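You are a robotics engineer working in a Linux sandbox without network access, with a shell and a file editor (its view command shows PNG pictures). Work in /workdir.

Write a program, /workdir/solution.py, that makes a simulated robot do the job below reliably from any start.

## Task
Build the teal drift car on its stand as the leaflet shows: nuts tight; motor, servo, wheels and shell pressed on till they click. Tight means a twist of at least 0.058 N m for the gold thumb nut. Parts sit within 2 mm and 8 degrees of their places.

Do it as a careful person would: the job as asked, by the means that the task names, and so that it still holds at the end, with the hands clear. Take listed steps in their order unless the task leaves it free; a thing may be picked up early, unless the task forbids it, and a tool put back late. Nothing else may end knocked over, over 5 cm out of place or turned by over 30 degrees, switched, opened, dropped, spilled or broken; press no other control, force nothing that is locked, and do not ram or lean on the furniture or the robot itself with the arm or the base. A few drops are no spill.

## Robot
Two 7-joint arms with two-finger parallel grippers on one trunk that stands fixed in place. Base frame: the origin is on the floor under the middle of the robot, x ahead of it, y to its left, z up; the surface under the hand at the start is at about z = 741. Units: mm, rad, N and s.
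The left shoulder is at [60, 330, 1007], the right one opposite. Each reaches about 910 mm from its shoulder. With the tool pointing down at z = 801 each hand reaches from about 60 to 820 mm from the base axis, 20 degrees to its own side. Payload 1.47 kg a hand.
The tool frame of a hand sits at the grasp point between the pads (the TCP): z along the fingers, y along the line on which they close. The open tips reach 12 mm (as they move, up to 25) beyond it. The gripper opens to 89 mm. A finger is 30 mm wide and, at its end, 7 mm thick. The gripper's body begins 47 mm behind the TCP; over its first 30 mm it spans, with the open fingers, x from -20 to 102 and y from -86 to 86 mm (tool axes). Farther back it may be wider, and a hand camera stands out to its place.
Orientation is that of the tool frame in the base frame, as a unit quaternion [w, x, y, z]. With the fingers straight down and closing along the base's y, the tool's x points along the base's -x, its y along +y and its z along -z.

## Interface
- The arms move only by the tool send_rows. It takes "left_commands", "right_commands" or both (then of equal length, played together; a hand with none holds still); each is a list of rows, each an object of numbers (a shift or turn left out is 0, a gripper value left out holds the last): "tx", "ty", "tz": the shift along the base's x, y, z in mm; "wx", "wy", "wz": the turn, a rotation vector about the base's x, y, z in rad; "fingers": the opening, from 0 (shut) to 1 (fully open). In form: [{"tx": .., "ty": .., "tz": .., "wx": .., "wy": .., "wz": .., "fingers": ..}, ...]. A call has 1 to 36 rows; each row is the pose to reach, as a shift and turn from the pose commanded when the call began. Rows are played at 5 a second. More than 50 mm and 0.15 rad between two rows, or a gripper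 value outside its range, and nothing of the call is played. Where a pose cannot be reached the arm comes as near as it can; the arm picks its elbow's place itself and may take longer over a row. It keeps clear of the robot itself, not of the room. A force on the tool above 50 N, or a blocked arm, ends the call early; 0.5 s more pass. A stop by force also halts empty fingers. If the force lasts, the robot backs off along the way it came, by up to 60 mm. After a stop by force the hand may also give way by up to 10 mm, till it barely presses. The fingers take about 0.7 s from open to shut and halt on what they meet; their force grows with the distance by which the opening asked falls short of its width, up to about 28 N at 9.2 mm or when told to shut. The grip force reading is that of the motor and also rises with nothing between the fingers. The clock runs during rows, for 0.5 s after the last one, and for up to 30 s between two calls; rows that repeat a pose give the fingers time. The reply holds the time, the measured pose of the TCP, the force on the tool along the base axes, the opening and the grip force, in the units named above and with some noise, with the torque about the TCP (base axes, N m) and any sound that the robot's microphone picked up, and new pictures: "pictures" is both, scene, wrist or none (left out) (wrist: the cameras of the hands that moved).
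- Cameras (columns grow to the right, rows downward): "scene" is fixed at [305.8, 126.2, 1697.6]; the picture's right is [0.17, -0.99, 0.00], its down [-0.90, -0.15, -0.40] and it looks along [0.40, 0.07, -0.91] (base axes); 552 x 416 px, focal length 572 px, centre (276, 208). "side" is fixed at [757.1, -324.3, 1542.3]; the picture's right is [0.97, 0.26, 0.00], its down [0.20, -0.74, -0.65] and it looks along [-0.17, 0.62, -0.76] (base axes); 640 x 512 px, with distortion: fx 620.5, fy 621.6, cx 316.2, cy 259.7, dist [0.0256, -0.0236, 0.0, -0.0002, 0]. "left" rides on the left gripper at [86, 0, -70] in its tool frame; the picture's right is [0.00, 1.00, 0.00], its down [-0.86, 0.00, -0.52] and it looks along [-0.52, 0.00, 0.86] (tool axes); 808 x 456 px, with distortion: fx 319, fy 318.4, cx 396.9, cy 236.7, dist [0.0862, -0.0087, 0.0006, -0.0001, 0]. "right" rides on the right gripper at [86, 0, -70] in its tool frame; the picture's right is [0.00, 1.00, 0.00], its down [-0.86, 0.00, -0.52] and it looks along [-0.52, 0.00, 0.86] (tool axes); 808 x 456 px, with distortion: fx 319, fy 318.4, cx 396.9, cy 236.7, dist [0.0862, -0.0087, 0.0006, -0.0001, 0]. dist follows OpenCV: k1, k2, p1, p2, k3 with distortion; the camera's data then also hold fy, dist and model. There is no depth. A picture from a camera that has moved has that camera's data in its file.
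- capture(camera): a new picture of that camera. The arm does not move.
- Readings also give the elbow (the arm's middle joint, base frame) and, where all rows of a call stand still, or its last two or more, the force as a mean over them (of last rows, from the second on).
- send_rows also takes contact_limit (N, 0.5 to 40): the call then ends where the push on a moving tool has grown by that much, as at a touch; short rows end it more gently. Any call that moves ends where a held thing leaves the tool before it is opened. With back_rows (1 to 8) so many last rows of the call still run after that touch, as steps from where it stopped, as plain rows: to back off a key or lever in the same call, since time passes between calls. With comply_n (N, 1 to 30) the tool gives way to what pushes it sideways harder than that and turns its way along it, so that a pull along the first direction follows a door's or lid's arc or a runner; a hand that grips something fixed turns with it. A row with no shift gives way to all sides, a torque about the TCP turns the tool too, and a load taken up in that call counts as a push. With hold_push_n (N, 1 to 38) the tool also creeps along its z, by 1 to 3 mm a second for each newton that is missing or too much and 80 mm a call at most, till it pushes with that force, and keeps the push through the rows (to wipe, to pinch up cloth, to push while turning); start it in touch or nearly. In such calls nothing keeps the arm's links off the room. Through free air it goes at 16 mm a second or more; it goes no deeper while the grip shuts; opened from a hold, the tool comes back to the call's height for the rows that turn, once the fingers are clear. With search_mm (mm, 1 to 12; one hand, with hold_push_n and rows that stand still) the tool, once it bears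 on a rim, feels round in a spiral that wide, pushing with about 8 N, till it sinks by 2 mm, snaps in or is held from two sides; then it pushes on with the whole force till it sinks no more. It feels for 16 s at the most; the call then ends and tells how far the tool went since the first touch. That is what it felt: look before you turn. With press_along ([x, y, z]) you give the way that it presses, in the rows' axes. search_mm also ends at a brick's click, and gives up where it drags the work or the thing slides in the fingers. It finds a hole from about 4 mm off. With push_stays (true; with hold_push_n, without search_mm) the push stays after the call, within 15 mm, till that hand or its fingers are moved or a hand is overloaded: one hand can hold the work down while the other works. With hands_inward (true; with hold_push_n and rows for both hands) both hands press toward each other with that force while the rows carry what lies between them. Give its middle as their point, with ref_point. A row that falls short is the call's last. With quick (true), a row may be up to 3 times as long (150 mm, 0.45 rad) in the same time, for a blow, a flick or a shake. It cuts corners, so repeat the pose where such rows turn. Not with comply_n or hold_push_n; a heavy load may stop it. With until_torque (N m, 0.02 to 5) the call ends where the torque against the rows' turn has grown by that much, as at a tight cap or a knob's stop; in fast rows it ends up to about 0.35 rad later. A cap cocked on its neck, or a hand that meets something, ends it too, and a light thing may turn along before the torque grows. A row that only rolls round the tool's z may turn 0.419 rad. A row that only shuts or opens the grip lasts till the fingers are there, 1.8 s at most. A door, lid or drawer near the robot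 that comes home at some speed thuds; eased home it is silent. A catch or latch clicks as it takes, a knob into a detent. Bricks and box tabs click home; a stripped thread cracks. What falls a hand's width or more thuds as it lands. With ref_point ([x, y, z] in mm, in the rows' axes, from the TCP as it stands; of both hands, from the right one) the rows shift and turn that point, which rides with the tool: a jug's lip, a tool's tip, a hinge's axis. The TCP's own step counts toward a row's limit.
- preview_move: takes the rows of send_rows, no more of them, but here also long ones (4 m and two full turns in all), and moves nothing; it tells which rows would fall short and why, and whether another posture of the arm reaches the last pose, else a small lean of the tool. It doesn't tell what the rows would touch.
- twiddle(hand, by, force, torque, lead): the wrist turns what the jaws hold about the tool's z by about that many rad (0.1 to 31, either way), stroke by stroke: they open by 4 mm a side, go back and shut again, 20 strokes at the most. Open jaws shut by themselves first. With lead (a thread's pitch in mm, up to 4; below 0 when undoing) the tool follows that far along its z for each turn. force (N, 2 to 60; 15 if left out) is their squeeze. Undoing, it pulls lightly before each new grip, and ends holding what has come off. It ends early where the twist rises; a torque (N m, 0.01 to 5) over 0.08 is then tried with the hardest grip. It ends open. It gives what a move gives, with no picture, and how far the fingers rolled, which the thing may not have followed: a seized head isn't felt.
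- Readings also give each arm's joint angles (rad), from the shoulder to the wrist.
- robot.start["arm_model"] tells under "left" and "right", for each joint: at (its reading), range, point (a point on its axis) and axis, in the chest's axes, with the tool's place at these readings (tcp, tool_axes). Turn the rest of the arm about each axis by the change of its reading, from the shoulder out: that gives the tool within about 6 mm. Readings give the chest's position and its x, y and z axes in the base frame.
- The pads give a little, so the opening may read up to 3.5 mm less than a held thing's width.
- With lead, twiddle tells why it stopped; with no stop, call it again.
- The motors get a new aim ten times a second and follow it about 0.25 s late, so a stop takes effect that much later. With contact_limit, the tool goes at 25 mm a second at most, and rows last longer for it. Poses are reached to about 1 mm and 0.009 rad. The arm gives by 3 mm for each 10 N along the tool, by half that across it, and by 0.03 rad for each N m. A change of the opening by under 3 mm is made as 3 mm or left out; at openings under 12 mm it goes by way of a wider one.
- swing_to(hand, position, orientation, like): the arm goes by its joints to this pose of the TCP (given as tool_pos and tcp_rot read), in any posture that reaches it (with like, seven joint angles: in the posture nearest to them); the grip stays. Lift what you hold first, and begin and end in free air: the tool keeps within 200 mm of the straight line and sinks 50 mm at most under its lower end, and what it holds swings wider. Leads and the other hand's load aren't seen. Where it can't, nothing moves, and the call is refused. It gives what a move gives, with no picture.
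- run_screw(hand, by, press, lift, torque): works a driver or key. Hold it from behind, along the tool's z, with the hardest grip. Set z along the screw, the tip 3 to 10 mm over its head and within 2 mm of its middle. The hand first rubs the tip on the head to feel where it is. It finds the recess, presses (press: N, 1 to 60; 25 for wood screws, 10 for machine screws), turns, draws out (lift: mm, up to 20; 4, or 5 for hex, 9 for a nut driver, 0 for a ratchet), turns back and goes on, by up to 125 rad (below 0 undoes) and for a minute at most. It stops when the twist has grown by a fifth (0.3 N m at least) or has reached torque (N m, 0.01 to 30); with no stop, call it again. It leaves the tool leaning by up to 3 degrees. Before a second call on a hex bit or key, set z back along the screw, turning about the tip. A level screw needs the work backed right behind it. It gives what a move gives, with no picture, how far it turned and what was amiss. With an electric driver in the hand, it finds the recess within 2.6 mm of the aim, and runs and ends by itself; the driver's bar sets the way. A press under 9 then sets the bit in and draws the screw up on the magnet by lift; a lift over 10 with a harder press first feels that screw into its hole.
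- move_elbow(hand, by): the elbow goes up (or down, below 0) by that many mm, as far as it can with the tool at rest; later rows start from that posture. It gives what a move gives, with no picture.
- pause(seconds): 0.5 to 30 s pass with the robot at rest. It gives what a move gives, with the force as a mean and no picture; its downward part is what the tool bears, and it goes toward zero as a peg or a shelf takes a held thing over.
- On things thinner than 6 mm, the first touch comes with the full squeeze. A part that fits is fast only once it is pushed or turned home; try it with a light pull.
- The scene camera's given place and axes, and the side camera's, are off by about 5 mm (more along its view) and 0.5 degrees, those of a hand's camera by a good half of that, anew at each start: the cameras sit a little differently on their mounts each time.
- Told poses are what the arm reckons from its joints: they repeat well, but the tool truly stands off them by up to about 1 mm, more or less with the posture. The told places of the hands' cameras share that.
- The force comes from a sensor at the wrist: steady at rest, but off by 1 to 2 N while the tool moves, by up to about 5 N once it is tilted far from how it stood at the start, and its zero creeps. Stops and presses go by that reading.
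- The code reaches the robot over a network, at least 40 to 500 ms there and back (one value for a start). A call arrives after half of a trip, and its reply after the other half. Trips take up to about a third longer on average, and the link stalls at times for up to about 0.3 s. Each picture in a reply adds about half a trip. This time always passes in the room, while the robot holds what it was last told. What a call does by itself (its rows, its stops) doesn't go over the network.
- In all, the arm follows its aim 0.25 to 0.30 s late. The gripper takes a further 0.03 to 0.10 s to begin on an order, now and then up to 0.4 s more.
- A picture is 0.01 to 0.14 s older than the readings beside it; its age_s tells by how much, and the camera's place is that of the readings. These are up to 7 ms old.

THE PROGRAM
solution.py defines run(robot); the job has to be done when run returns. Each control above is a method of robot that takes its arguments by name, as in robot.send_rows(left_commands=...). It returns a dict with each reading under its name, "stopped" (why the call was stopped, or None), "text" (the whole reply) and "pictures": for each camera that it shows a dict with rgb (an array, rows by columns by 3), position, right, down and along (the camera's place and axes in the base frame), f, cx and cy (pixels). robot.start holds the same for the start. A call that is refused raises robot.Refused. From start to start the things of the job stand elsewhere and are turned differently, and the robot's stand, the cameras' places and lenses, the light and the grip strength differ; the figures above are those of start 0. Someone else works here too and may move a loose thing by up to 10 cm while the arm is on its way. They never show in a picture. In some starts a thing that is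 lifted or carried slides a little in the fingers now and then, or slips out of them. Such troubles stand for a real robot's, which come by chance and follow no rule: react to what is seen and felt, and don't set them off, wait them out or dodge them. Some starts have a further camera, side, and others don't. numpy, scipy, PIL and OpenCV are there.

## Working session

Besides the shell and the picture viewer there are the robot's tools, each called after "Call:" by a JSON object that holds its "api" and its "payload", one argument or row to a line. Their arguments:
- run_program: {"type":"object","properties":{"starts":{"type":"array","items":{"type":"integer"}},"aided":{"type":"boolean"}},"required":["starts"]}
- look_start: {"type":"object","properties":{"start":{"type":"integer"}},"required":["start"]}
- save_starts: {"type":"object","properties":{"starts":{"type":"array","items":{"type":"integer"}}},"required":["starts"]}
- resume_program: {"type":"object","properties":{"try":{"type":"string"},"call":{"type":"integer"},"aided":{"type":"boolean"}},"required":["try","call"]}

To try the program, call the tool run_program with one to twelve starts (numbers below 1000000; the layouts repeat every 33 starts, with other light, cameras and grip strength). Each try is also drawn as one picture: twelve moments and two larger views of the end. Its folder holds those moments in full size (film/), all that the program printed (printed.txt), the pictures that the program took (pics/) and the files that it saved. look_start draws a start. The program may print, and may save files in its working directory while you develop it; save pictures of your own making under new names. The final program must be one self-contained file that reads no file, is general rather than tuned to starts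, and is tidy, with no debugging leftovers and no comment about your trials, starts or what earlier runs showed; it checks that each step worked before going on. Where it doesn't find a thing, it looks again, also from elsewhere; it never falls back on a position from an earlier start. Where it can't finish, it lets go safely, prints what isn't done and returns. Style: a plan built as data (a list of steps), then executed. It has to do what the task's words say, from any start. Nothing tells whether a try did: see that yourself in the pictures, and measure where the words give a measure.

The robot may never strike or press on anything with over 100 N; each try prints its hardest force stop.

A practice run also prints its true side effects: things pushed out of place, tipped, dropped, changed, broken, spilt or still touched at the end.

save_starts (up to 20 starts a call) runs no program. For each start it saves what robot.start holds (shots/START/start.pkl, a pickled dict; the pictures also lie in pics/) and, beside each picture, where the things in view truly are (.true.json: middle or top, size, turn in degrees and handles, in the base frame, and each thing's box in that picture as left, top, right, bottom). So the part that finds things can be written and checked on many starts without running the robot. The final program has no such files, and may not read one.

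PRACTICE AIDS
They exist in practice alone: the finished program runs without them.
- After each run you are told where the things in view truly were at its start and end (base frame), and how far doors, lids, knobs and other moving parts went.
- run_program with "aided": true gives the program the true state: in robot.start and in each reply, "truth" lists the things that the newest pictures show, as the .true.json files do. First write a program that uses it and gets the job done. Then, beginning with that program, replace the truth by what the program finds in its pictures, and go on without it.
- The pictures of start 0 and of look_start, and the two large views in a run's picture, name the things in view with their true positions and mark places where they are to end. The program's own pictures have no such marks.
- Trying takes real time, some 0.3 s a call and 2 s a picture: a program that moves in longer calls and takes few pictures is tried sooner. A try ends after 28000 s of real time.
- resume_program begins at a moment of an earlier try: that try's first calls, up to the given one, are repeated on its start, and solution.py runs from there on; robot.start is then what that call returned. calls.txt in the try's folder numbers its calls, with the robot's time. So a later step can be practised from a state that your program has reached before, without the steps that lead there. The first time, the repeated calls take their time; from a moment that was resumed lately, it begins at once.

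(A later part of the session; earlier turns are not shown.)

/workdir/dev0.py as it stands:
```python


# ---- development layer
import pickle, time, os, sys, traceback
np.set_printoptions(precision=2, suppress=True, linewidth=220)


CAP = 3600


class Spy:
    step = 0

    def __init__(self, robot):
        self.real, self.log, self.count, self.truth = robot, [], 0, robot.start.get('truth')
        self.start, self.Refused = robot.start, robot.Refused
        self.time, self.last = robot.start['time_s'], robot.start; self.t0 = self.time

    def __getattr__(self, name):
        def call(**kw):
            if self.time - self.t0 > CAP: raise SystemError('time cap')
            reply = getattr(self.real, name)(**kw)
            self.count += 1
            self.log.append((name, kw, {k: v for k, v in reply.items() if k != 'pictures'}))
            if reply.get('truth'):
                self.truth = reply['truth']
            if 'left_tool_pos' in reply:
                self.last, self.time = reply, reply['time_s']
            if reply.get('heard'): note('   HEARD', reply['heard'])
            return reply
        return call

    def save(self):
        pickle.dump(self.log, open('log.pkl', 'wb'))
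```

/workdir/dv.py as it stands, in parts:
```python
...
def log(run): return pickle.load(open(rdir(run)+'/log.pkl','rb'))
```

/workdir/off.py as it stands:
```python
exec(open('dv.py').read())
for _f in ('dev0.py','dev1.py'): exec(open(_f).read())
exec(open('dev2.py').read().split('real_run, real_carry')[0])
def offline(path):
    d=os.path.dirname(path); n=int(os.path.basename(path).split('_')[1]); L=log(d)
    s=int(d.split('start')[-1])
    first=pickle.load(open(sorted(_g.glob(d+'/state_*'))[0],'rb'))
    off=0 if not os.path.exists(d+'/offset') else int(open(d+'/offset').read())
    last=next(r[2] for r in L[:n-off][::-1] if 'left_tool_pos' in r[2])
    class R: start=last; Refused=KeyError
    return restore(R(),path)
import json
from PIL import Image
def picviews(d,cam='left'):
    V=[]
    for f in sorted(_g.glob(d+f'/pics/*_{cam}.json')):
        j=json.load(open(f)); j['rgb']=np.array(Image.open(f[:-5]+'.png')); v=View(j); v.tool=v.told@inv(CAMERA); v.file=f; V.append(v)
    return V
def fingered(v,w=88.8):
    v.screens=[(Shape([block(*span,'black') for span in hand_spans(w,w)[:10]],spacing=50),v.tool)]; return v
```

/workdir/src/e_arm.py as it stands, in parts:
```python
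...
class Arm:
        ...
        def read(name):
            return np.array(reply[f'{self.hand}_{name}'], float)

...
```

Call:
{"api": "run_program", "payload": {
  "starts": [133,137,140,144,147,151]
}}

```text
start 133: the program ran to its end; ended at 1619 s after 645 calls; force stops 0; side effects: none; picture: runs/030_start133/film.png
truly, at the start (base frame, mm): green speed controller middle [426.0, 123.0, 745.0], turned -82.0 degrees; yellow battery middle [564.0, 231.0, 747.0], turned -132.0 degrees; pink foam bumper middle [585.0, 174.0, 747.0], turned 162.0 degrees; red top deck middle [768.0, 29.0, 754.0], turned -56.0 degrees; orange kit motor middle [662.0, 54.0, 750.0], turned 17.0 degrees; blue steering servo middle [679.0, 333.0, 749.0], turned -33.0 degrees; gold thumb nut middle [800.0, 168.0, 748.0], turned 114.0 degrees; gold thumb nut middle [619.0, 62.0, 748.0], turned -23.0 degrees; white-spoked kit wheel middle [660.0, 208.0, 758.0], turned -25.0 degrees; white-spoked kit wheel middle [700.0, 190.0, 758.0], turned -25.0 degrees; white-spoked kit wheel middle [612.0, 9.0, 758.0], turned 175.0 degrees; white-spoked kit wheel middle [656.0, 5.0, 758.0], turned 175.0 degrees; teal body shell middle [641.0, -109.0, 764.0], turned 50.0 degrees; kit chassis middle [655.0, 125.0, 810.0], turned -90.0 degrees; wheel rack middle [679.0, 199.0, 746.0], turned -115.0 degrees; green start lamp middle [540.0, -340.0, 755.0], turned -81.0 degrees
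truly, at the end (base frame, mm): pink foam bumper middle [588.0, 125.0, 804.0], turned 92.0 degrees; red top deck middle [659.0, 125.0, 812.0], turned 90.0 degrees; orange kit motor middle [718.0, 124.0, 807.0], turned -90.0 degrees; blue steering servo middle [623.0, 125.0, 806.0], turned -90.0 degrees; gold thumb nut middle [683.0, 126.0, 819.0], turned 131.0 degrees; gold thumb nut middle [636.0, 125.0, 819.0], turned -122.0 degrees; white-spoked kit wheel middle [700.0, 100.0, 806.0], turned -180.0 degrees; white-spoked kit wheel middle [609.0, 99.0, 806.0], turned 0.0 degrees; white-spoked kit wheel middle [609.0, 152.0, 806.0], turned 0.0 degrees; white-spoked kit wheel middle [700.0, 152.0, 806.0], turned -180.0 degrees; teal body shell middle [654.0, 126.0, 823.0], turned -90.0 degrees; blue gantry beam middle [552.0, -575.0, 755.0], turned -90.0 degrees; kit chassis middle [655.0, 126.0, 810.0], turned -90.0 degrees; wheel rack middle [679.0, 199.0, 746.0], turned -115.0 degrees; green start lamp middle [540.0, -340.0, 755.0], turned -81.0 degrees; yellow start lamp middle [593.0, -375.0, 755.0], turned -95.0 degrees
press the motor in: the part slipped out of the fingers
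press the motor in: the motor cannot be taken where it lies
press the motor in: the motor cannot be taken where it lies
set the speed controller in: the part slipped out of the fingers

start 137: the program ran to its end; ended at 1399 s after 655 calls; force stops 0; side effects: none; picture: runs/030_start137/film.png
truly, at the start (base frame, mm): green speed controller middle [659.0, 481.0, 747.0], turned 27.0 degrees; yellow battery middle [629.0, 381.0, 747.0], turned -78.0 degrees; pink foam bumper middle [796.0, 214.0, 747.0], turned 110.0 degrees; red top deck middle [797.0, 62.0, 754.0], turned -90.0 degrees; orange kit motor middle [753.0, 228.0, 750.0], turned -123.0 degrees; blue steering servo middle [644.0, 332.0, 749.0], turned 12.0 degrees; gold thumb nut middle [702.0, 63.0, 748.0], turned 40.0 degrees; gold thumb nut middle [896.0, 296.0, 746.0], turned 136.0 degrees; white-spoked kit wheel middle [630.0, 269.0, 758.0], turned -34.0 degrees; white-spoked kit wheel middle [666.0, 244.0, 758.0], turned -34.0 degrees; white-spoked kit wheel middle [581.0, 92.0, 758.0], turned 176.0 degrees; white-spoked kit wheel middle [625.0, 89.0, 758.0], turned 176.0 degrees; teal body shell middle [799.0, -63.0, 764.0], turned -127.0 degrees; green start lamp middle [590.0, -290.0, 755.0], turned -81.0 degrees; wheel rack middle [603.0, 91.0, 746.0], turned -94.0 degrees; red start lamp middle [658.0, -260.0, 755.0], turned -84.0 degrees
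truly, at the end (base frame, mm): green speed controller middle [718.0, 176.0, 804.0], turned 90.0 degrees; yellow battery middle [700.0, 175.0, 804.0], turned -90.0 degrees; pink foam bumper middle [638.0, 175.0, 804.0], turned 91.0 degrees; red top deck middle [709.0, 175.0, 812.0], turned -90.0 degrees; blue steering servo middle [673.0, 175.0, 806.0], turned -90.0 degrees; gold thumb nut middle [686.0, 175.0, 819.0], turned -108.0 degrees; gold thumb nut middle [733.0, 176.0, 819.0], turned 16.0 degrees; white-spoked kit wheel middle [659.0, 202.0, 806.0], turned 0.0 degrees; white-spoked kit wheel middle [750.0, 202.0, 806.0], turned 180.0 degrees; white-spoked kit wheel middle [659.0, 149.0, 806.0], turned -180.0 degrees; white-spoked kit wheel middle [750.0, 149.0, 806.0], turned 0.0 degrees; teal body shell middle [704.0, 175.0, 823.0], turned -90.0 degrees; wheel rack middle [649.0, 256.0, 746.0], turned -124.0 degrees; kit chassis middle [705.0, 175.0, 810.0], turned -90.0 degrees; wheel rack middle [602.0, 91.0, 746.0], turned -94.0 degrees; green start lamp middle [590.0, -290.0, 755.0], turned -81.0 degrees
press the rear left wheel on: the part slipped out of the fingers
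press the rear left wheel on: the part slipped out of the fingers

start 140: the program ran to its end; ended at 1022 s after 477 calls; force stops 0; side effects: none; picture: runs/030_start140/film.png
truly, at the start (base frame, mm): green speed controller middle [567.0, 162.0, 747.0], turned -148.0 degrees; yellow battery middle [751.0, 316.0, 747.0], turned 40.0 degrees; pink foam bumper middle [617.0, 64.0, 747.0], turned -83.0 degrees; red top deck middle [691.0, 35.0, 754.0], turned -108.0 degrees; orange kit motor middle [760.0, 240.0, 750.0], turned 171.0 degrees; blue steering servo middle [435.0, 181.0, 747.0], turned 35.0 degrees; gold thumb nut middle [426.0, -23.0, 746.0], turned -61.0 degrees; gold thumb nut middle [743.0, 128.0, 748.0], turned -8.0 degrees; white-spoked kit wheel middle [611.0, 244.0, 758.0], turned 2.0 degrees; white-spoked kit wheel middle [655.0, 245.0, 758.0], turned 2.0 degrees; white-spoked kit wheel middle [653.0, -62.0, 758.0], turned -175.0 degrees; white-spoked kit wheel middle [697.0, -58.0, 758.0], turned -175.0 degrees; teal body shell middle [624.0, -196.0, 764.0], turned -136.0 degrees; kit chassis middle [656.0, 125.0, 810.0], turned -90.0 degrees; wheel rack middle [632.0, 245.0, 746.0], turned -88.0 degrees; deck rest middle [691.0, 35.0, 747.0], turned -108.0 degrees
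truly, at the end (base frame, mm): green speed controller middle [669.0, 125.0, 804.0], turned 90.0 degrees; yellow battery middle [650.0, 125.0, 804.0], turned -90.0 degrees; pink foam bumper middle [588.0, 125.0, 804.0], turned -90.0 degrees; red top deck middle [660.0, 125.0, 812.0], turned -90.0 degrees; orange kit motor middle [718.0, 123.0, 807.0], turned -90.0 degrees; blue steering servo middle [624.0, 125.0, 806.0], turned -90.0 degrees; gold thumb nut middle [637.0, 125.0, 819.0], turned -113.0 degrees; gold thumb nut middle [683.0, 125.0, 819.0], turned 172.0 degrees; white-spoked kit wheel middle [610.0, 151.0, 806.0], turned 180.0 degrees; white-spoked kit wheel middle [701.0, 151.0, 806.0], turned -180.0 degrees; white-spoked kit wheel middle [610.0, 99.0, 806.0], turned -180.0 degrees; white-spoked kit wheel middle [701.0, 99.0, 806.0], turned -180.0 degrees; teal body shell middle [654.0, 125.0, 823.0], turned -90.0 degrees; wheel rack middle [634.0, 245.0, 746.0], turned -88.0 degrees; blue gantry beam middle [552.0, -575.0, 755.0], turned -90.0 degrees; kit chassis middle [656.0, 125.0, 810.0], turned -90.0 degrees

start 144: the program ran to its end; ended at 1137 s after 516 calls; force stops 0; side effects: none; picture: runs/030_start144/film.png
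truly, at the start (base frame, mm): green speed controller middle [573.0, 151.0, 747.0], turned -146.0 degrees; yellow battery middle [629.0, 184.0, 747.0], turned 46.0 degrees; pink foam bumper middle [680.0, 387.0, 747.0], turned 61.0 degrees; red top deck middle [800.0, 91.0, 754.0], turned -85.0 degrees; orange kit motor middle [851.0, -15.0, 750.0], turned -91.0 degrees; blue steering servo middle [854.0, 232.0, 749.0], turned 88.0 degrees; gold thumb nut middle [803.0, 311.0, 748.0], turned 109.0 degrees; gold thumb nut middle [736.0, 273.0, 748.0], turned -131.0 degrees; white-spoked kit wheel middle [605.0, 332.0, 758.0], turned 3.0 degrees; white-spoked kit wheel middle [649.0, 334.0, 758.0], turned 3.0 degrees; white-spoked kit wheel middle [633.0, 123.0, 758.0], turned 153.0 degrees; white-spoked kit wheel middle [672.0, 103.0, 758.0], turned 153.0 degrees; teal body shell middle [678.0, -98.0, 764.0], turned 58.0 degrees; wheel rack middle [627.0, 333.0, 746.0], turned -87.0 degrees; kit chassis middle [705.0, 225.0, 810.0], turned -90.0 degrees
truly, at the end (base frame, mm): green speed controller middle [719.0, 226.0, 804.0], turned 90.0 degrees; yellow battery middle [700.0, 226.0, 804.0], turned 91.0 degrees; pink foam bumper middle [638.0, 225.0, 804.0], turned 89.0 degrees; red top deck middle [710.0, 225.0, 812.0], turned -90.0 degrees; orange kit motor middle [768.0, 224.0, 807.0], turned -90.0 degrees; blue steering servo middle [674.0, 225.0, 806.0], turned -89.0 degrees; white-spoked kit wheel middle [750.0, 252.0, 806.0], turned 179.0 degrees; white-spoked kit wheel middle [659.0, 251.0, 806.0], turned 0.0 degrees; white-spoked kit wheel middle [751.0, 199.0, 806.0], turned -180.0 degrees; white-spoked kit wheel middle [660.0, 199.0, 806.0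], turned -180.0 degrees; teal body shell middle [704.0, 225.0, 823.0], turned -90.0 degrees; wheel rack middle [629.0, 333.0, 746.0], turned -87.0 degrees; kit chassis middle [706.0, 225.0, 810.0], turned -90.0 degrees; wheel rack middle [652.0, 113.0, 746.0], turned -117.0 degrees

start 147: the program ran to its end; ended at 1124 s after 545 calls; force stops 0; side effects: none; picture: runs/030_start147/film.png
truly, at the start (base frame, mm): green speed controller middle [743.0, 428.0, 747.0], turned 60.0 degrees; yellow battery middle [767.0, 245.0, 747.0], turned -103.0 degrees; pink foam bumper middle [771.0, 373.0, 747.0], turned 158.0 degrees; red top deck middle [617.0, 36.0, 754.0], turned -51.0 degrees; orange kit motor middle [734.0, 318.0, 750.0], turned 57.0 degrees; blue steering servo middle [812.0, 123.0, 749.0], turned 173.0 degrees; gold thumb nut middle [726.0, -11.0, 748.0], turned -172.0 degrees; gold thumb nut middle [752.0, 35.0, 748.0], turned -173.0 degrees; white-spoked kit wheel middle [594.0, 253.0, 758.0], turned -30.0 degrees; white-spoked kit wheel middle [632.0, 231.0, 758.0], turned -30.0 degrees; white-spoked kit wheel middle [628.0, -37.0, 758.0], turned 147.0 degrees; white-spoked kit wheel middle [664.0, -61.0, 758.0], turned 147.0 degrees; teal body shell middle [603.0, -168.0, 764.0], turned 116.0 degrees; wheel rack middle [612.0, 242.0, 746.0], turned -120.0 degrees; kit chassis middle [655.0, 125.0, 810.0], turned -90.0 degrees
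truly, at the end (base frame, mm): green speed controller middle [669.0, 126.0, 804.0], turned 90.0 degrees; yellow battery middle [650.0, 126.0, 804.0], turned -89.0 degrees; pink foam bumper middle [588.0, 125.0, 804.0], turned 90.0 degrees; red top deck middle [660.0, 125.0, 812.0], turned -91.0 degrees; orange kit motor middle [718.0, 124.0, 807.0], turned -89.0 degrees; blue steering servo middle [624.0, 125.0, 806.0], turned -90.0 degrees; gold thumb nut middle [683.0, 126.0, 819.0], turned -176.0 degrees; gold thumb nut middle [637.0, 125.0, 819.0], turned 94.0 degrees; white-spoked kit wheel middle [620.0, -9.0, 750.0], turned -41.0 degrees; white-spoked kit wheel middle [700.0, 152.0, 806.0], turned 1.0 degrees; white-spoked kit wheel middle [609.0, 151.0, 806.0], turned -179.0 degrees; white-spoked kit wheel middle [701.0, 100.0, 806.0], turned -180.0 degrees; teal body shell middle [654.0, 125.0, 823.0], turned -89.0 degrees; wheel rack middle [612.0, 242.0, 746.0], turned -120.0 degrees; kit chassis middle [656.0, 125.0, 810.0], turned -90.0 degrees; green start lamp middle [540.0, -340.0, 755.0], turned -81.0 degrees
set the speed controller in: the speed controller is not where it was

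start 151: the program ran to its end; ended at 1236 s after 602 calls; force stops 0; side effects: none; picture: runs/030_start151/film.png
truly, at the start (base frame, mm): green speed controller middle [791.0, 111.0, 747.0], turned 20.0 degrees; yellow battery middle [784.0, 198.0, 747.0], turned 103.0 degrees; pink foam bumper middle [717.0, 393.0, 747.0], turned -135.0 degrees; red top deck middle [728.0, -16.0, 754.0], turned -77.0 degrees; orange kit motor middle [544.0, 370.0, 750.0], turned -161.0 degrees; blue steering servo middle [735.0, 142.0, 749.0], turned 6.0 degrees; gold thumb nut middle [685.0, -195.0, 748.0], turned -18.0 degrees; gold thumb nut middle [605.0, 76.0, 748.0], turned -16.0 degrees; white-spoked kit wheel middle [612.0, 266.0, 758.0], turned -32.0 degrees; white-spoked kit wheel middle [650.0, 243.0, 758.0], turned -32.0 degrees; white-spoked kit wheel middle [599.0, -14.0, 758.0], turned 176.0 degrees; white-spoked kit wheel middle [643.0, -17.0, 758.0], turned 176.0 degrees; teal body shell middle [671.0, -123.0, 764.0], turned -97.0 degrees; kit chassis middle [656.0, 125.0, 810.0], turned -90.0 degrees; wheel rack middle [630.0, 255.0, 746.0], turned -122.0 degrees; wheel rack middle [620.0, -15.0, 746.0], turned -94.0 degrees
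truly, at the end (base frame, mm): green speed controller middle [668.0, 126.0, 804.0], turned 90.0 degrees; yellow battery middle [650.0, 125.0, 804.0], turned -90.0 degrees; pink foam bumper middle [588.0, 125.0, 804.0], turned -91.0 degrees; red top deck middle [659.0, 126.0, 812.0], turned -90.0 degrees; orange kit motor middle [718.0, 123.0, 807.0], turned -90.0 degrees; blue steering servo middle [623.0, 125.0, 806.0], turned -90.0 degrees; gold thumb nut middle [683.0, 125.0, 819.0], turned -115.0 degrees; gold thumb nut middle [636.0, 125.0, 819.0], turned 83.0 degrees; white-spoked kit wheel middle [700.0, 152.0, 806.0], turned -180.0 degrees; white-spoked kit wheel middle [609.0, 151.0, 806.0], turned 1.0 degrees; white-spoked kit wheel middle [610.0, 99.0, 806.0], turned 0.0 degrees; white-spoked kit wheel middle [701.0, 99.0, 806.0], turned 0.0 degrees; teal body shell middle [654.0, 125.0, 823.0], turned -90.0 degrees; wheel rack middle [632.0, 253.0, 746.0], turned -122.0 degrees; kit chassis middle [655.0, 125.0, 810.0], turned -90.0 degrees; green start lamp middle [540.0, -340.0, 755.0], turned -81.0 degrees
press the servo in: the servo cannot be taken where it lies
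tighten the rear nut: the part slipped out of the fingers
```

```bash
cd /workdir; grep END runs/030*/notes.txt | cut -c1-120; sed -n '/front left wheel/,$p' runs/030_start147/notes.txt | cut -c1-170 | head -64
```

```text
runs/030_start133/notes.txt:[645 1618s] END cpu 205.51 wall 2747.17 MB 314
runs/030_start137/notes.txt:[655 1399s] END cpu 96.65 wall 2471.30 MB 333
runs/030_start140/notes.txt:[477 1022s] END cpu 55.45 wall 1826.23 MB 298
runs/030_start144/notes.txt:[516 1137s] END cpu 57.26 wall 2053.20 MB 297
runs/030_start147/notes.txt:[545 1124s] END cpu 77.31 wall 2037.86 MB 378
runs/030_start151/notes.txt:[602 1236s] END cpu 124.05 wall 2280.42 MB 380
[442 965s] == press the front left wheel on
[442 965s]  take wheel left at [593.32 253.37 759.55] cost 1.4 axis 0 off 12 depth 4.5 tilt 0 open +12
[445 969s]   shows 0.40
[445 969s]   hover [ 0.06 -0.04 -0.01  0.06  0.04 -0.02]
[447 972s]   near [ 0.9   0.02  0.13 -0.    0.29  0.  ] 0.95
[447 972s]   shows 0.45
[448 974s]   down [-0.73 -0.01  0.2  -0.32  0.16 -0.32] [0.  0.1 0. ] None
[456 984s]   held [ 0.01 -0.09  0.13] [-0.    0.13 -0.04] 0.57 24.80
[456 984s]   car [-0.03 -0.1   0.01  0.06  0.08 -0.93] 0.67
[458 986s]   held [ 0.03 -0.14 -0.41] [-0.01 -0.17 -0.11] 0.63 24.80
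[458 986s]   car [ 0.08 -0.16  0.21  0.    0.08 -0.91] 0.68
[461 991s]   felt [-0.11 -0.98  1.23] [ 0.2 -4.4 -0.2] []
[462 993s]   push 8 [-0.01 -0.98  1.03] [ 0.5 -7.2  1.5] []
[463 994s]   push 12 [-0.11 -0.78  0.73] [  0.4 -10.7   2.3] []
[464 995s]   push 16 [ 0.19 -0.58  0.53] [ -2.  -14.6   3.1] []
[465 996s]   push 20 [-0.11  2.72 -0.67] [ -1.1 -15.3   4.1] []
[466 998s]    HEARD snap
[466 998s]   push 24 [ 0.09  4.22 -0.67] [ -2.8 -20.9   5.3] ['snap']
[467 1000s]    HEARD pop
[469 1004s] == press the rear left wheel on
[469 1004s]  relocating to [520.   -74.6  755.14] [ 87.75 -23.51 -23.51] 1.92 None
[476 1021s] calibrated right [ 0.66  2.46  3.37 -0.08 -0.43  0.13] 741.01 401 3
[476 1021s]  take wheel right at [664.41 -59.74 759.48] cost 1.5 axis 0 off -0 depth 4.5 tilt 0 open +12
[479 1028s]   shows 0.30
[479 1028s]   hover [ 0.    0.23  0.15  0.15 -0.34  0.03]
[481 1030s]   near [-0.22 -0.   -0.22  0.    0.46 -0.  ] 0.47
[481 1030s]   shows 0.25
[482 1032s]   down [-0.27 -0.67  0.03 -0.24 -0.39 -0.13] [-0.3  0.  -0.1] None
[488 1038s]   held [-0.48  0.11  0.12] [-0.   -1.54  0.02] 0.61 24.80
[490 1043s]   laid [ 0.09 -0.34 -0.61 -0.06 -0.26 -0.26] [-0.3 -0.3 -0.1] stop
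[493 1049s]  take wheel left at [519.75 -74.35 755.14] cost 0.9 axis 0 off 8 depth 3.0 tilt 0 open +12
[496 1054s]   shows 0.42
[496 1054s]   options [np.float64(0.57)]
[496 1054s]   hover [ 0.91 -0.03  0.76  0.14 -0.87 -0.  ]
[498 1057s]   near [ 0.19 -0.02 -0.21  0.01  0.37 -0.  ] 1.00
[498 1057s]   shows 0.62
[499 1059s]   down [-0.89 -0.13 -0.47 -0.17 -0.25  0.22] [-0.4  0.   0. ] None
[506 1067s]   held [ 0.17 -0.13  0.44] [ 0.01 -0.08 -0.12] 0.58 24.80
[506 1067s]   car [-0.03  0.17  0.26 -0.02  0.14 -1.17] 0.63
[508 1070s]   held [ 0.08 -0.17  0.53] [ 0.01 -0.23 -0.05] 0.58 24.80
[508 1070s]   car [ 0.03  0.13  0.22 -0.03  0.17 -1.12] 0.57
[510 1073s]   felt [0.37 0.41 0.23] [ 0.1 -1.5 -0.5] []
[511 1075s]   push 8 [ 0.47  0.81 -0.47] [ 0.5 -7.2  0.6] []
[512 1076s]   push 12 [ 0.57  0.91 -0.87] [  2.1 -12.3  -0.1] []
[513 1077s]   push 16 [ 0.77  1.21 -0.97] [ -0.3 -14.3   4. ] []
[514 1079s]    HEARD snap
[514 1079s]   push 20 [ 0.67  3.61 -1.37] [ -1.4 -16.    5.1] ['snap']
[517 1084s] == press the shell on
[517 1084s]  take shell left at [ 603.15 -167.57  763.18] cost 1.3 axis 1 off -0 depth 10.0 tilt 4 open +12
[520 1088s]   shows 0.60
[520 1088s]   options [np.float64(0.64), np.float64(0.07)]
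[520 1088s]   hover [-0.76 -0.04 -0.09  0.02 -0.37 -0.03]
[522 1091s]   near [-0.07 -0.32 -0.11 -0.    0.05  0.26] 0.89
[522 1091s]   shows 0.59
[523 1092s]   down [ 0.26  0.17 -0.34  0.08 -0.09  0.24] [-0.1 -0.1  0.2] None
[532 1104s]   held [ 0.11 -0.69 -0.46] [-0.58 -0.36  1.26] 0.58 59.20
[532 1104s]   car [-0.04 -0.    0.   -0.    0.   -0.1 ] 0.29
[534 1106s]   held [ 0.19 -1.34 -0.92] [-0.91 -0.12  1.25] 0.59 62.00
[534 1106s]   car [-0.59  0.    0.02 -0.   -0.01 -0.15] 0.86
[538 1113s]   felt [0.55 0.85 1.72] [-1.   0.   5.8] []
[539 1114s]   push 8 [0.45 1.05 1.52] [0.6 0.  6.1] []
[540 1115s]    HEARD snap
[540 1115s]   push 12 [0.45 1.15 0.02] [ 0.1  0.3 11.2] ['snap']
[545 1124s] END cpu 77.31 wall 2037.86 MB 378
```

```bash
cd /workdir && cat > /tmp/a.py <<'E'
exec(open('off.py').read())
import glob
L=log('runs/030_start147')
def show(L,a,b):
  for i in range(a,b):
    n,kw,r=L[i]; rows=kw.get('left_commands',[])
    print(i+1,n,len(rows),{k:round(v,3 if k[0]=='w' else 1) for k,v in rows[-1].items()} if rows else '', r.get('left_tool_pos'), r.get('left_wrist_force'), r.get('left_gripper_width'), r.get('heard'))
show(L,459,469)
print()
for d in sorted(glob.glob('runs/030*')+glob.glob('runs/027*')):
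    L=log(d)
    for i,(n,kw,r) in enumerate(L[:-2]):
        if 'snap' in str(r.get('heard')) and abs(r['left_wrist_force'][1])>8:
            s=np.sign(r['left_wrist_force'][1]); P=lambda j:np.array(L[j][2]['left_tool_pos']); F=lambda j:np.array(L[j][2]['left_wrist_force'])
            print(d[-3:],i+1,f'F {s*F(i)[1]:.0f} -> {s*F(i+1)[1]:.1f}  moved back {s*(P(i+1)-P(i))[1]:.1f} cmd {s*L[i+1][1]["left_commands"][-1]["ty"]:.1f} then {s*(P(i+2)-P(i+1))[1]:.1f}',L[i+1][2].get('heard') or '',L[i+2][2].get('heard') or '')
E
OMP_NUM_THREADS=1 python3 /tmp/a.py; grep -h HEARD runs/0[23]*/notes.txt | awk '{$1="";$2="";print}' | sort | uniq -c
```

```text
460 send_rows 7 {'tx': -0.0, 'ty': 9.5, 'tz': -0.0, 'wx': 0.0, 'wy': 0.0, 'wz': 0.0} [609.1, 86.9, 828.5] [-0.8, -1.5, -0.3] 24.8 None
461 send_rows 3 {'tx': 0.9, 'ty': 3.3, 'tz': -0.4, 'wx': 0.001, 'wy': 0.0, 'wz': 0.002} [609.0, 87.2, 828.7] [-0.9, -4.9, -0.5] 24.8 None
462 send_rows 3 {'tx': 0.3, 'ty': 3.0, 'tz': -1.7, 'wx': 0.006, 'wy': 0.002, 'wz': 0.005} [609.1, 87.2, 828.5] [-0.6, -7.7, 1.2] 24.8 None
463 send_rows 3 {'tx': 0.8, 'ty': 3.9, 'tz': -1.1, 'wx': 0.004, 'wy': 0.003, 'wz': 0.004} [609.0, 87.4, 828.2] [-0.7, -11.2, 2.0] 24.8 None
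464 send_rows 3 {'tx': 0.9, 'ty': 4.2, 'tz': -1.1, 'wx': 0.006, 'wy': 0.003, 'wz': 0.006} [609.3, 87.6, 828.0] [-3.1, -15.1, 2.8] 24.8 None
465 send_rows 3 {'tx': -0.3, 'ty': 3.8, 'tz': -1.7, 'wx': 0.004, 'wy': 0.001, 'wz': -0.001} [609.0, 90.9, 826.8] [-2.2, -15.8, 3.8] 24.8 None
466 send_rows 4 {'tx': 0.8, 'ty': 6.5, 'tz': -1.7, 'wx': 0.007, 'wy': 0.001, 'wz': 0.003} [609.2, 92.4, 826.8] [-3.9, -21.4, 5.0] 24.8 snap
467 send_rows 8 {'tx': -3.7, 'ty': -18.0, 'tz': 5.7, 'wx': -0.011, 'wy': -0.01, 'wz': -0.027} [608.5, 90.7, 826.7] [0.2, -4.9, -0.9] 24.8 pop
468 send_rows 2 {'tx': 0.0, 'ty': 0.0, 'tz': 0.0, 'wx': 0.0, 'wy': 0.0, 'wz': 0.0, 'fingers': 0.3} [608.6, 90.4, 826.8] [-0.9, -1.1, -0.1] 30.0 None
469 send_rows 9 {'tx': 0.0, 'ty': -20.0, 'tz': 35.0, 'wx': 0.0, 'wy': 0.0, 'wz': 0.0} [608.5, 73.7, 861.0] [-1.1, -0.3, -0.3] 30.0 None

t36 125 F 16 -> 2.5  moved back 0.6 cmd 13.9 then -1.8  
t36 328 F 13 -> 0.0  moved back 0.4 cmd 13.3 then 0.0  
t36 542 F 20 -> 5.6  moved back 0.5 cmd 14.8 then -2.1  
t37 113 F 18 -> 2.5  moved back 0.5 cmd 14.1 then -1.0  
t37 208 F 15 -> 2.5  moved back 0.8 cmd 13.5 then -1.0  
t37 299 F 18 -> 2.3  moved back 0.4 cmd 14.3 then -1.0  
t37 398 F 14 -> 2.2  moved back 0.5 cmd 12.8 then -1.0  
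t43 215 F 18 -> 3.1  moved back 0.8 cmd 14.4 then -1.9  
t43 339 F 14 -> 2.9  moved back 0.5 cmd 13.3 then -1.1  
t43 537 F 20 -> 3.8  moved back 0.4 cmd 17.3 then -1.9  
t43 703 F 19 -> 3.1  moved back 0.6 cmd 17.1 then -2.5  
t44 141 F 17 -> 2.0  moved back 0.9 cmd 14.0 then -1.5  
t44 292 F 13 -> 1.3  moved back 0.5 cmd 13.3 then -1.7  
t44 434 F 17 -> 4.3  moved back 0.1 cmd 13.5 then -1.9  
133 538 F 14 -> 3.3  moved back 0.5 cmd 11.3 then -0.3  
133 564 F 18 -> 3.3  moved back 0.7 cmd 16.2 then -1.3  
133 590 F 17 -> 2.1  moved back 0.4 cmd 15.5 then -1.6  
133 616 F 14 -> 1.6  moved back 0.6 cmd 13.6 then -0.4  
137 441 F 16 -> 2.2  moved back 0.7 cmd 14.3 then -1.6  
137 464 F 14 -> 1.7  moved back 1.0 cmd 13.6 then 0.2  
137 489 F 16 -> 2.6  moved back 0.4 cmd 14.5 then -0.8  
137 624 F 16 -> 1.8  moved back 0.6 cmd 14.0 then -0.0  
140 376 F 19 -> 3.7  moved back 0.9 cmd 14.3 then -2.4  
140 397 F 14 -> 3.0  moved back 0.5 cmd 12.5 then -0.8  
140 422 F 17 -> 2.8  moved back 0.6 cmd 14.2 then -1.9  
140 446 F 14 -> 1.5  moved back 0.6 cmd 13.8 then -1.4  
144 415 F 22 -> 4.0  moved back 0.7 cmd 18.5 then 0.3  
144 439 F 17 -> 1.8  moved back 0.5 cmd 16.1 then -0.3  
144 463 F 16 -> 2.0  moved back 0.5 cmd 14.8 then -0.4  
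144 485 F 14 -> 1.0  moved back 1.0 cmd 13.5 then -0.0  
147 415 F 16 -> 1.9  moved back 0.4 cmd 13.1 then -0.8  
147 439 F 17 -> 2.1  moved back 0.5 cmd 15.9 then -1.4  
147 466 F 21 -> 4.9  moved back 1.7 cmd 18.0 then 0.3 pop 
147 514 F 17 -> 3.9  moved back 0.5 cmd 15.1 then -0.3  
151 501 F 17 -> 2.8  moved back 0.5 cmd 13.7 then -1.3  
151 525 F 19 -> 2.3  moved back 1.1 cmd 16.9 then -1.6  
151 550 F 20 -> 2.8  moved back 0.3 cmd 17.1 then -0.4  
151 572 F 17 -> 3.1  moved back 1.0 cmd 16.1 then -1.3  
      4   HEARD pop
    178   HEARD snap
     10   HEARD thud
```

```bash
cd /workdir && ls && wc -l src/*.py && cat build.sh && grep "HEARD pop" runs/0[23]*/notes.txt; ls runs | tail -20
```

```text
L.py
armfit.py
build.sh
cal5.pkl
cal8r.pkl
cam0.py
col.py
dev0.py
dev1.py
dev2.py
dim_ch.py
dim_parts.py
dim_shell.py
dims.py
drops.py
dv.py
ed.py
exp.py
ft.py
gridcal.py
inj.py
lib0.py
meas.py
mont.py
off.py
orth.py
pics
plot.py
runs
s0.txt
s1.txt
shots
sim.py
simr.py
solution.py
src
start0
stiff.py
t.py
t2.py
util.py
v
view001.pkl
view002.pkl
view003.pkl
view004.pkl
view005.pkl
view006.pkl
   210 src/a_geom.py
   178 src/b_view.py
    60 src/c_calib.py
   181 src/d_kit.py
   257 src/e_arm.py
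   482 src/f_plan.py
   263 src/g_find.py
   631 src/h_steps.py
  2262 total
#!/bin/bash
# build.sh [dev files...] -> solution.py
cd /workdir; cat src/*.py "$@" > solution.py
runs/023_start35/notes.txt:[428 802s]    HEARD pop
runs/023_start57/notes.txt:[456 657s]    HEARD pop
runs/027_start48/notes.txt:[274 559s]    HEARD pop
runs/030_start147/notes.txt:[467 1000s]    HEARD pop
027_start57
028_start19
029_start100
029_start104
029_start107
029_start111
029_start114
029_start115
029_start117
029_start118
029_start119
029_start120
029_start121
029_start124
030_start133
030_start137
030_start140
030_start144
030_start147
030_start151
```

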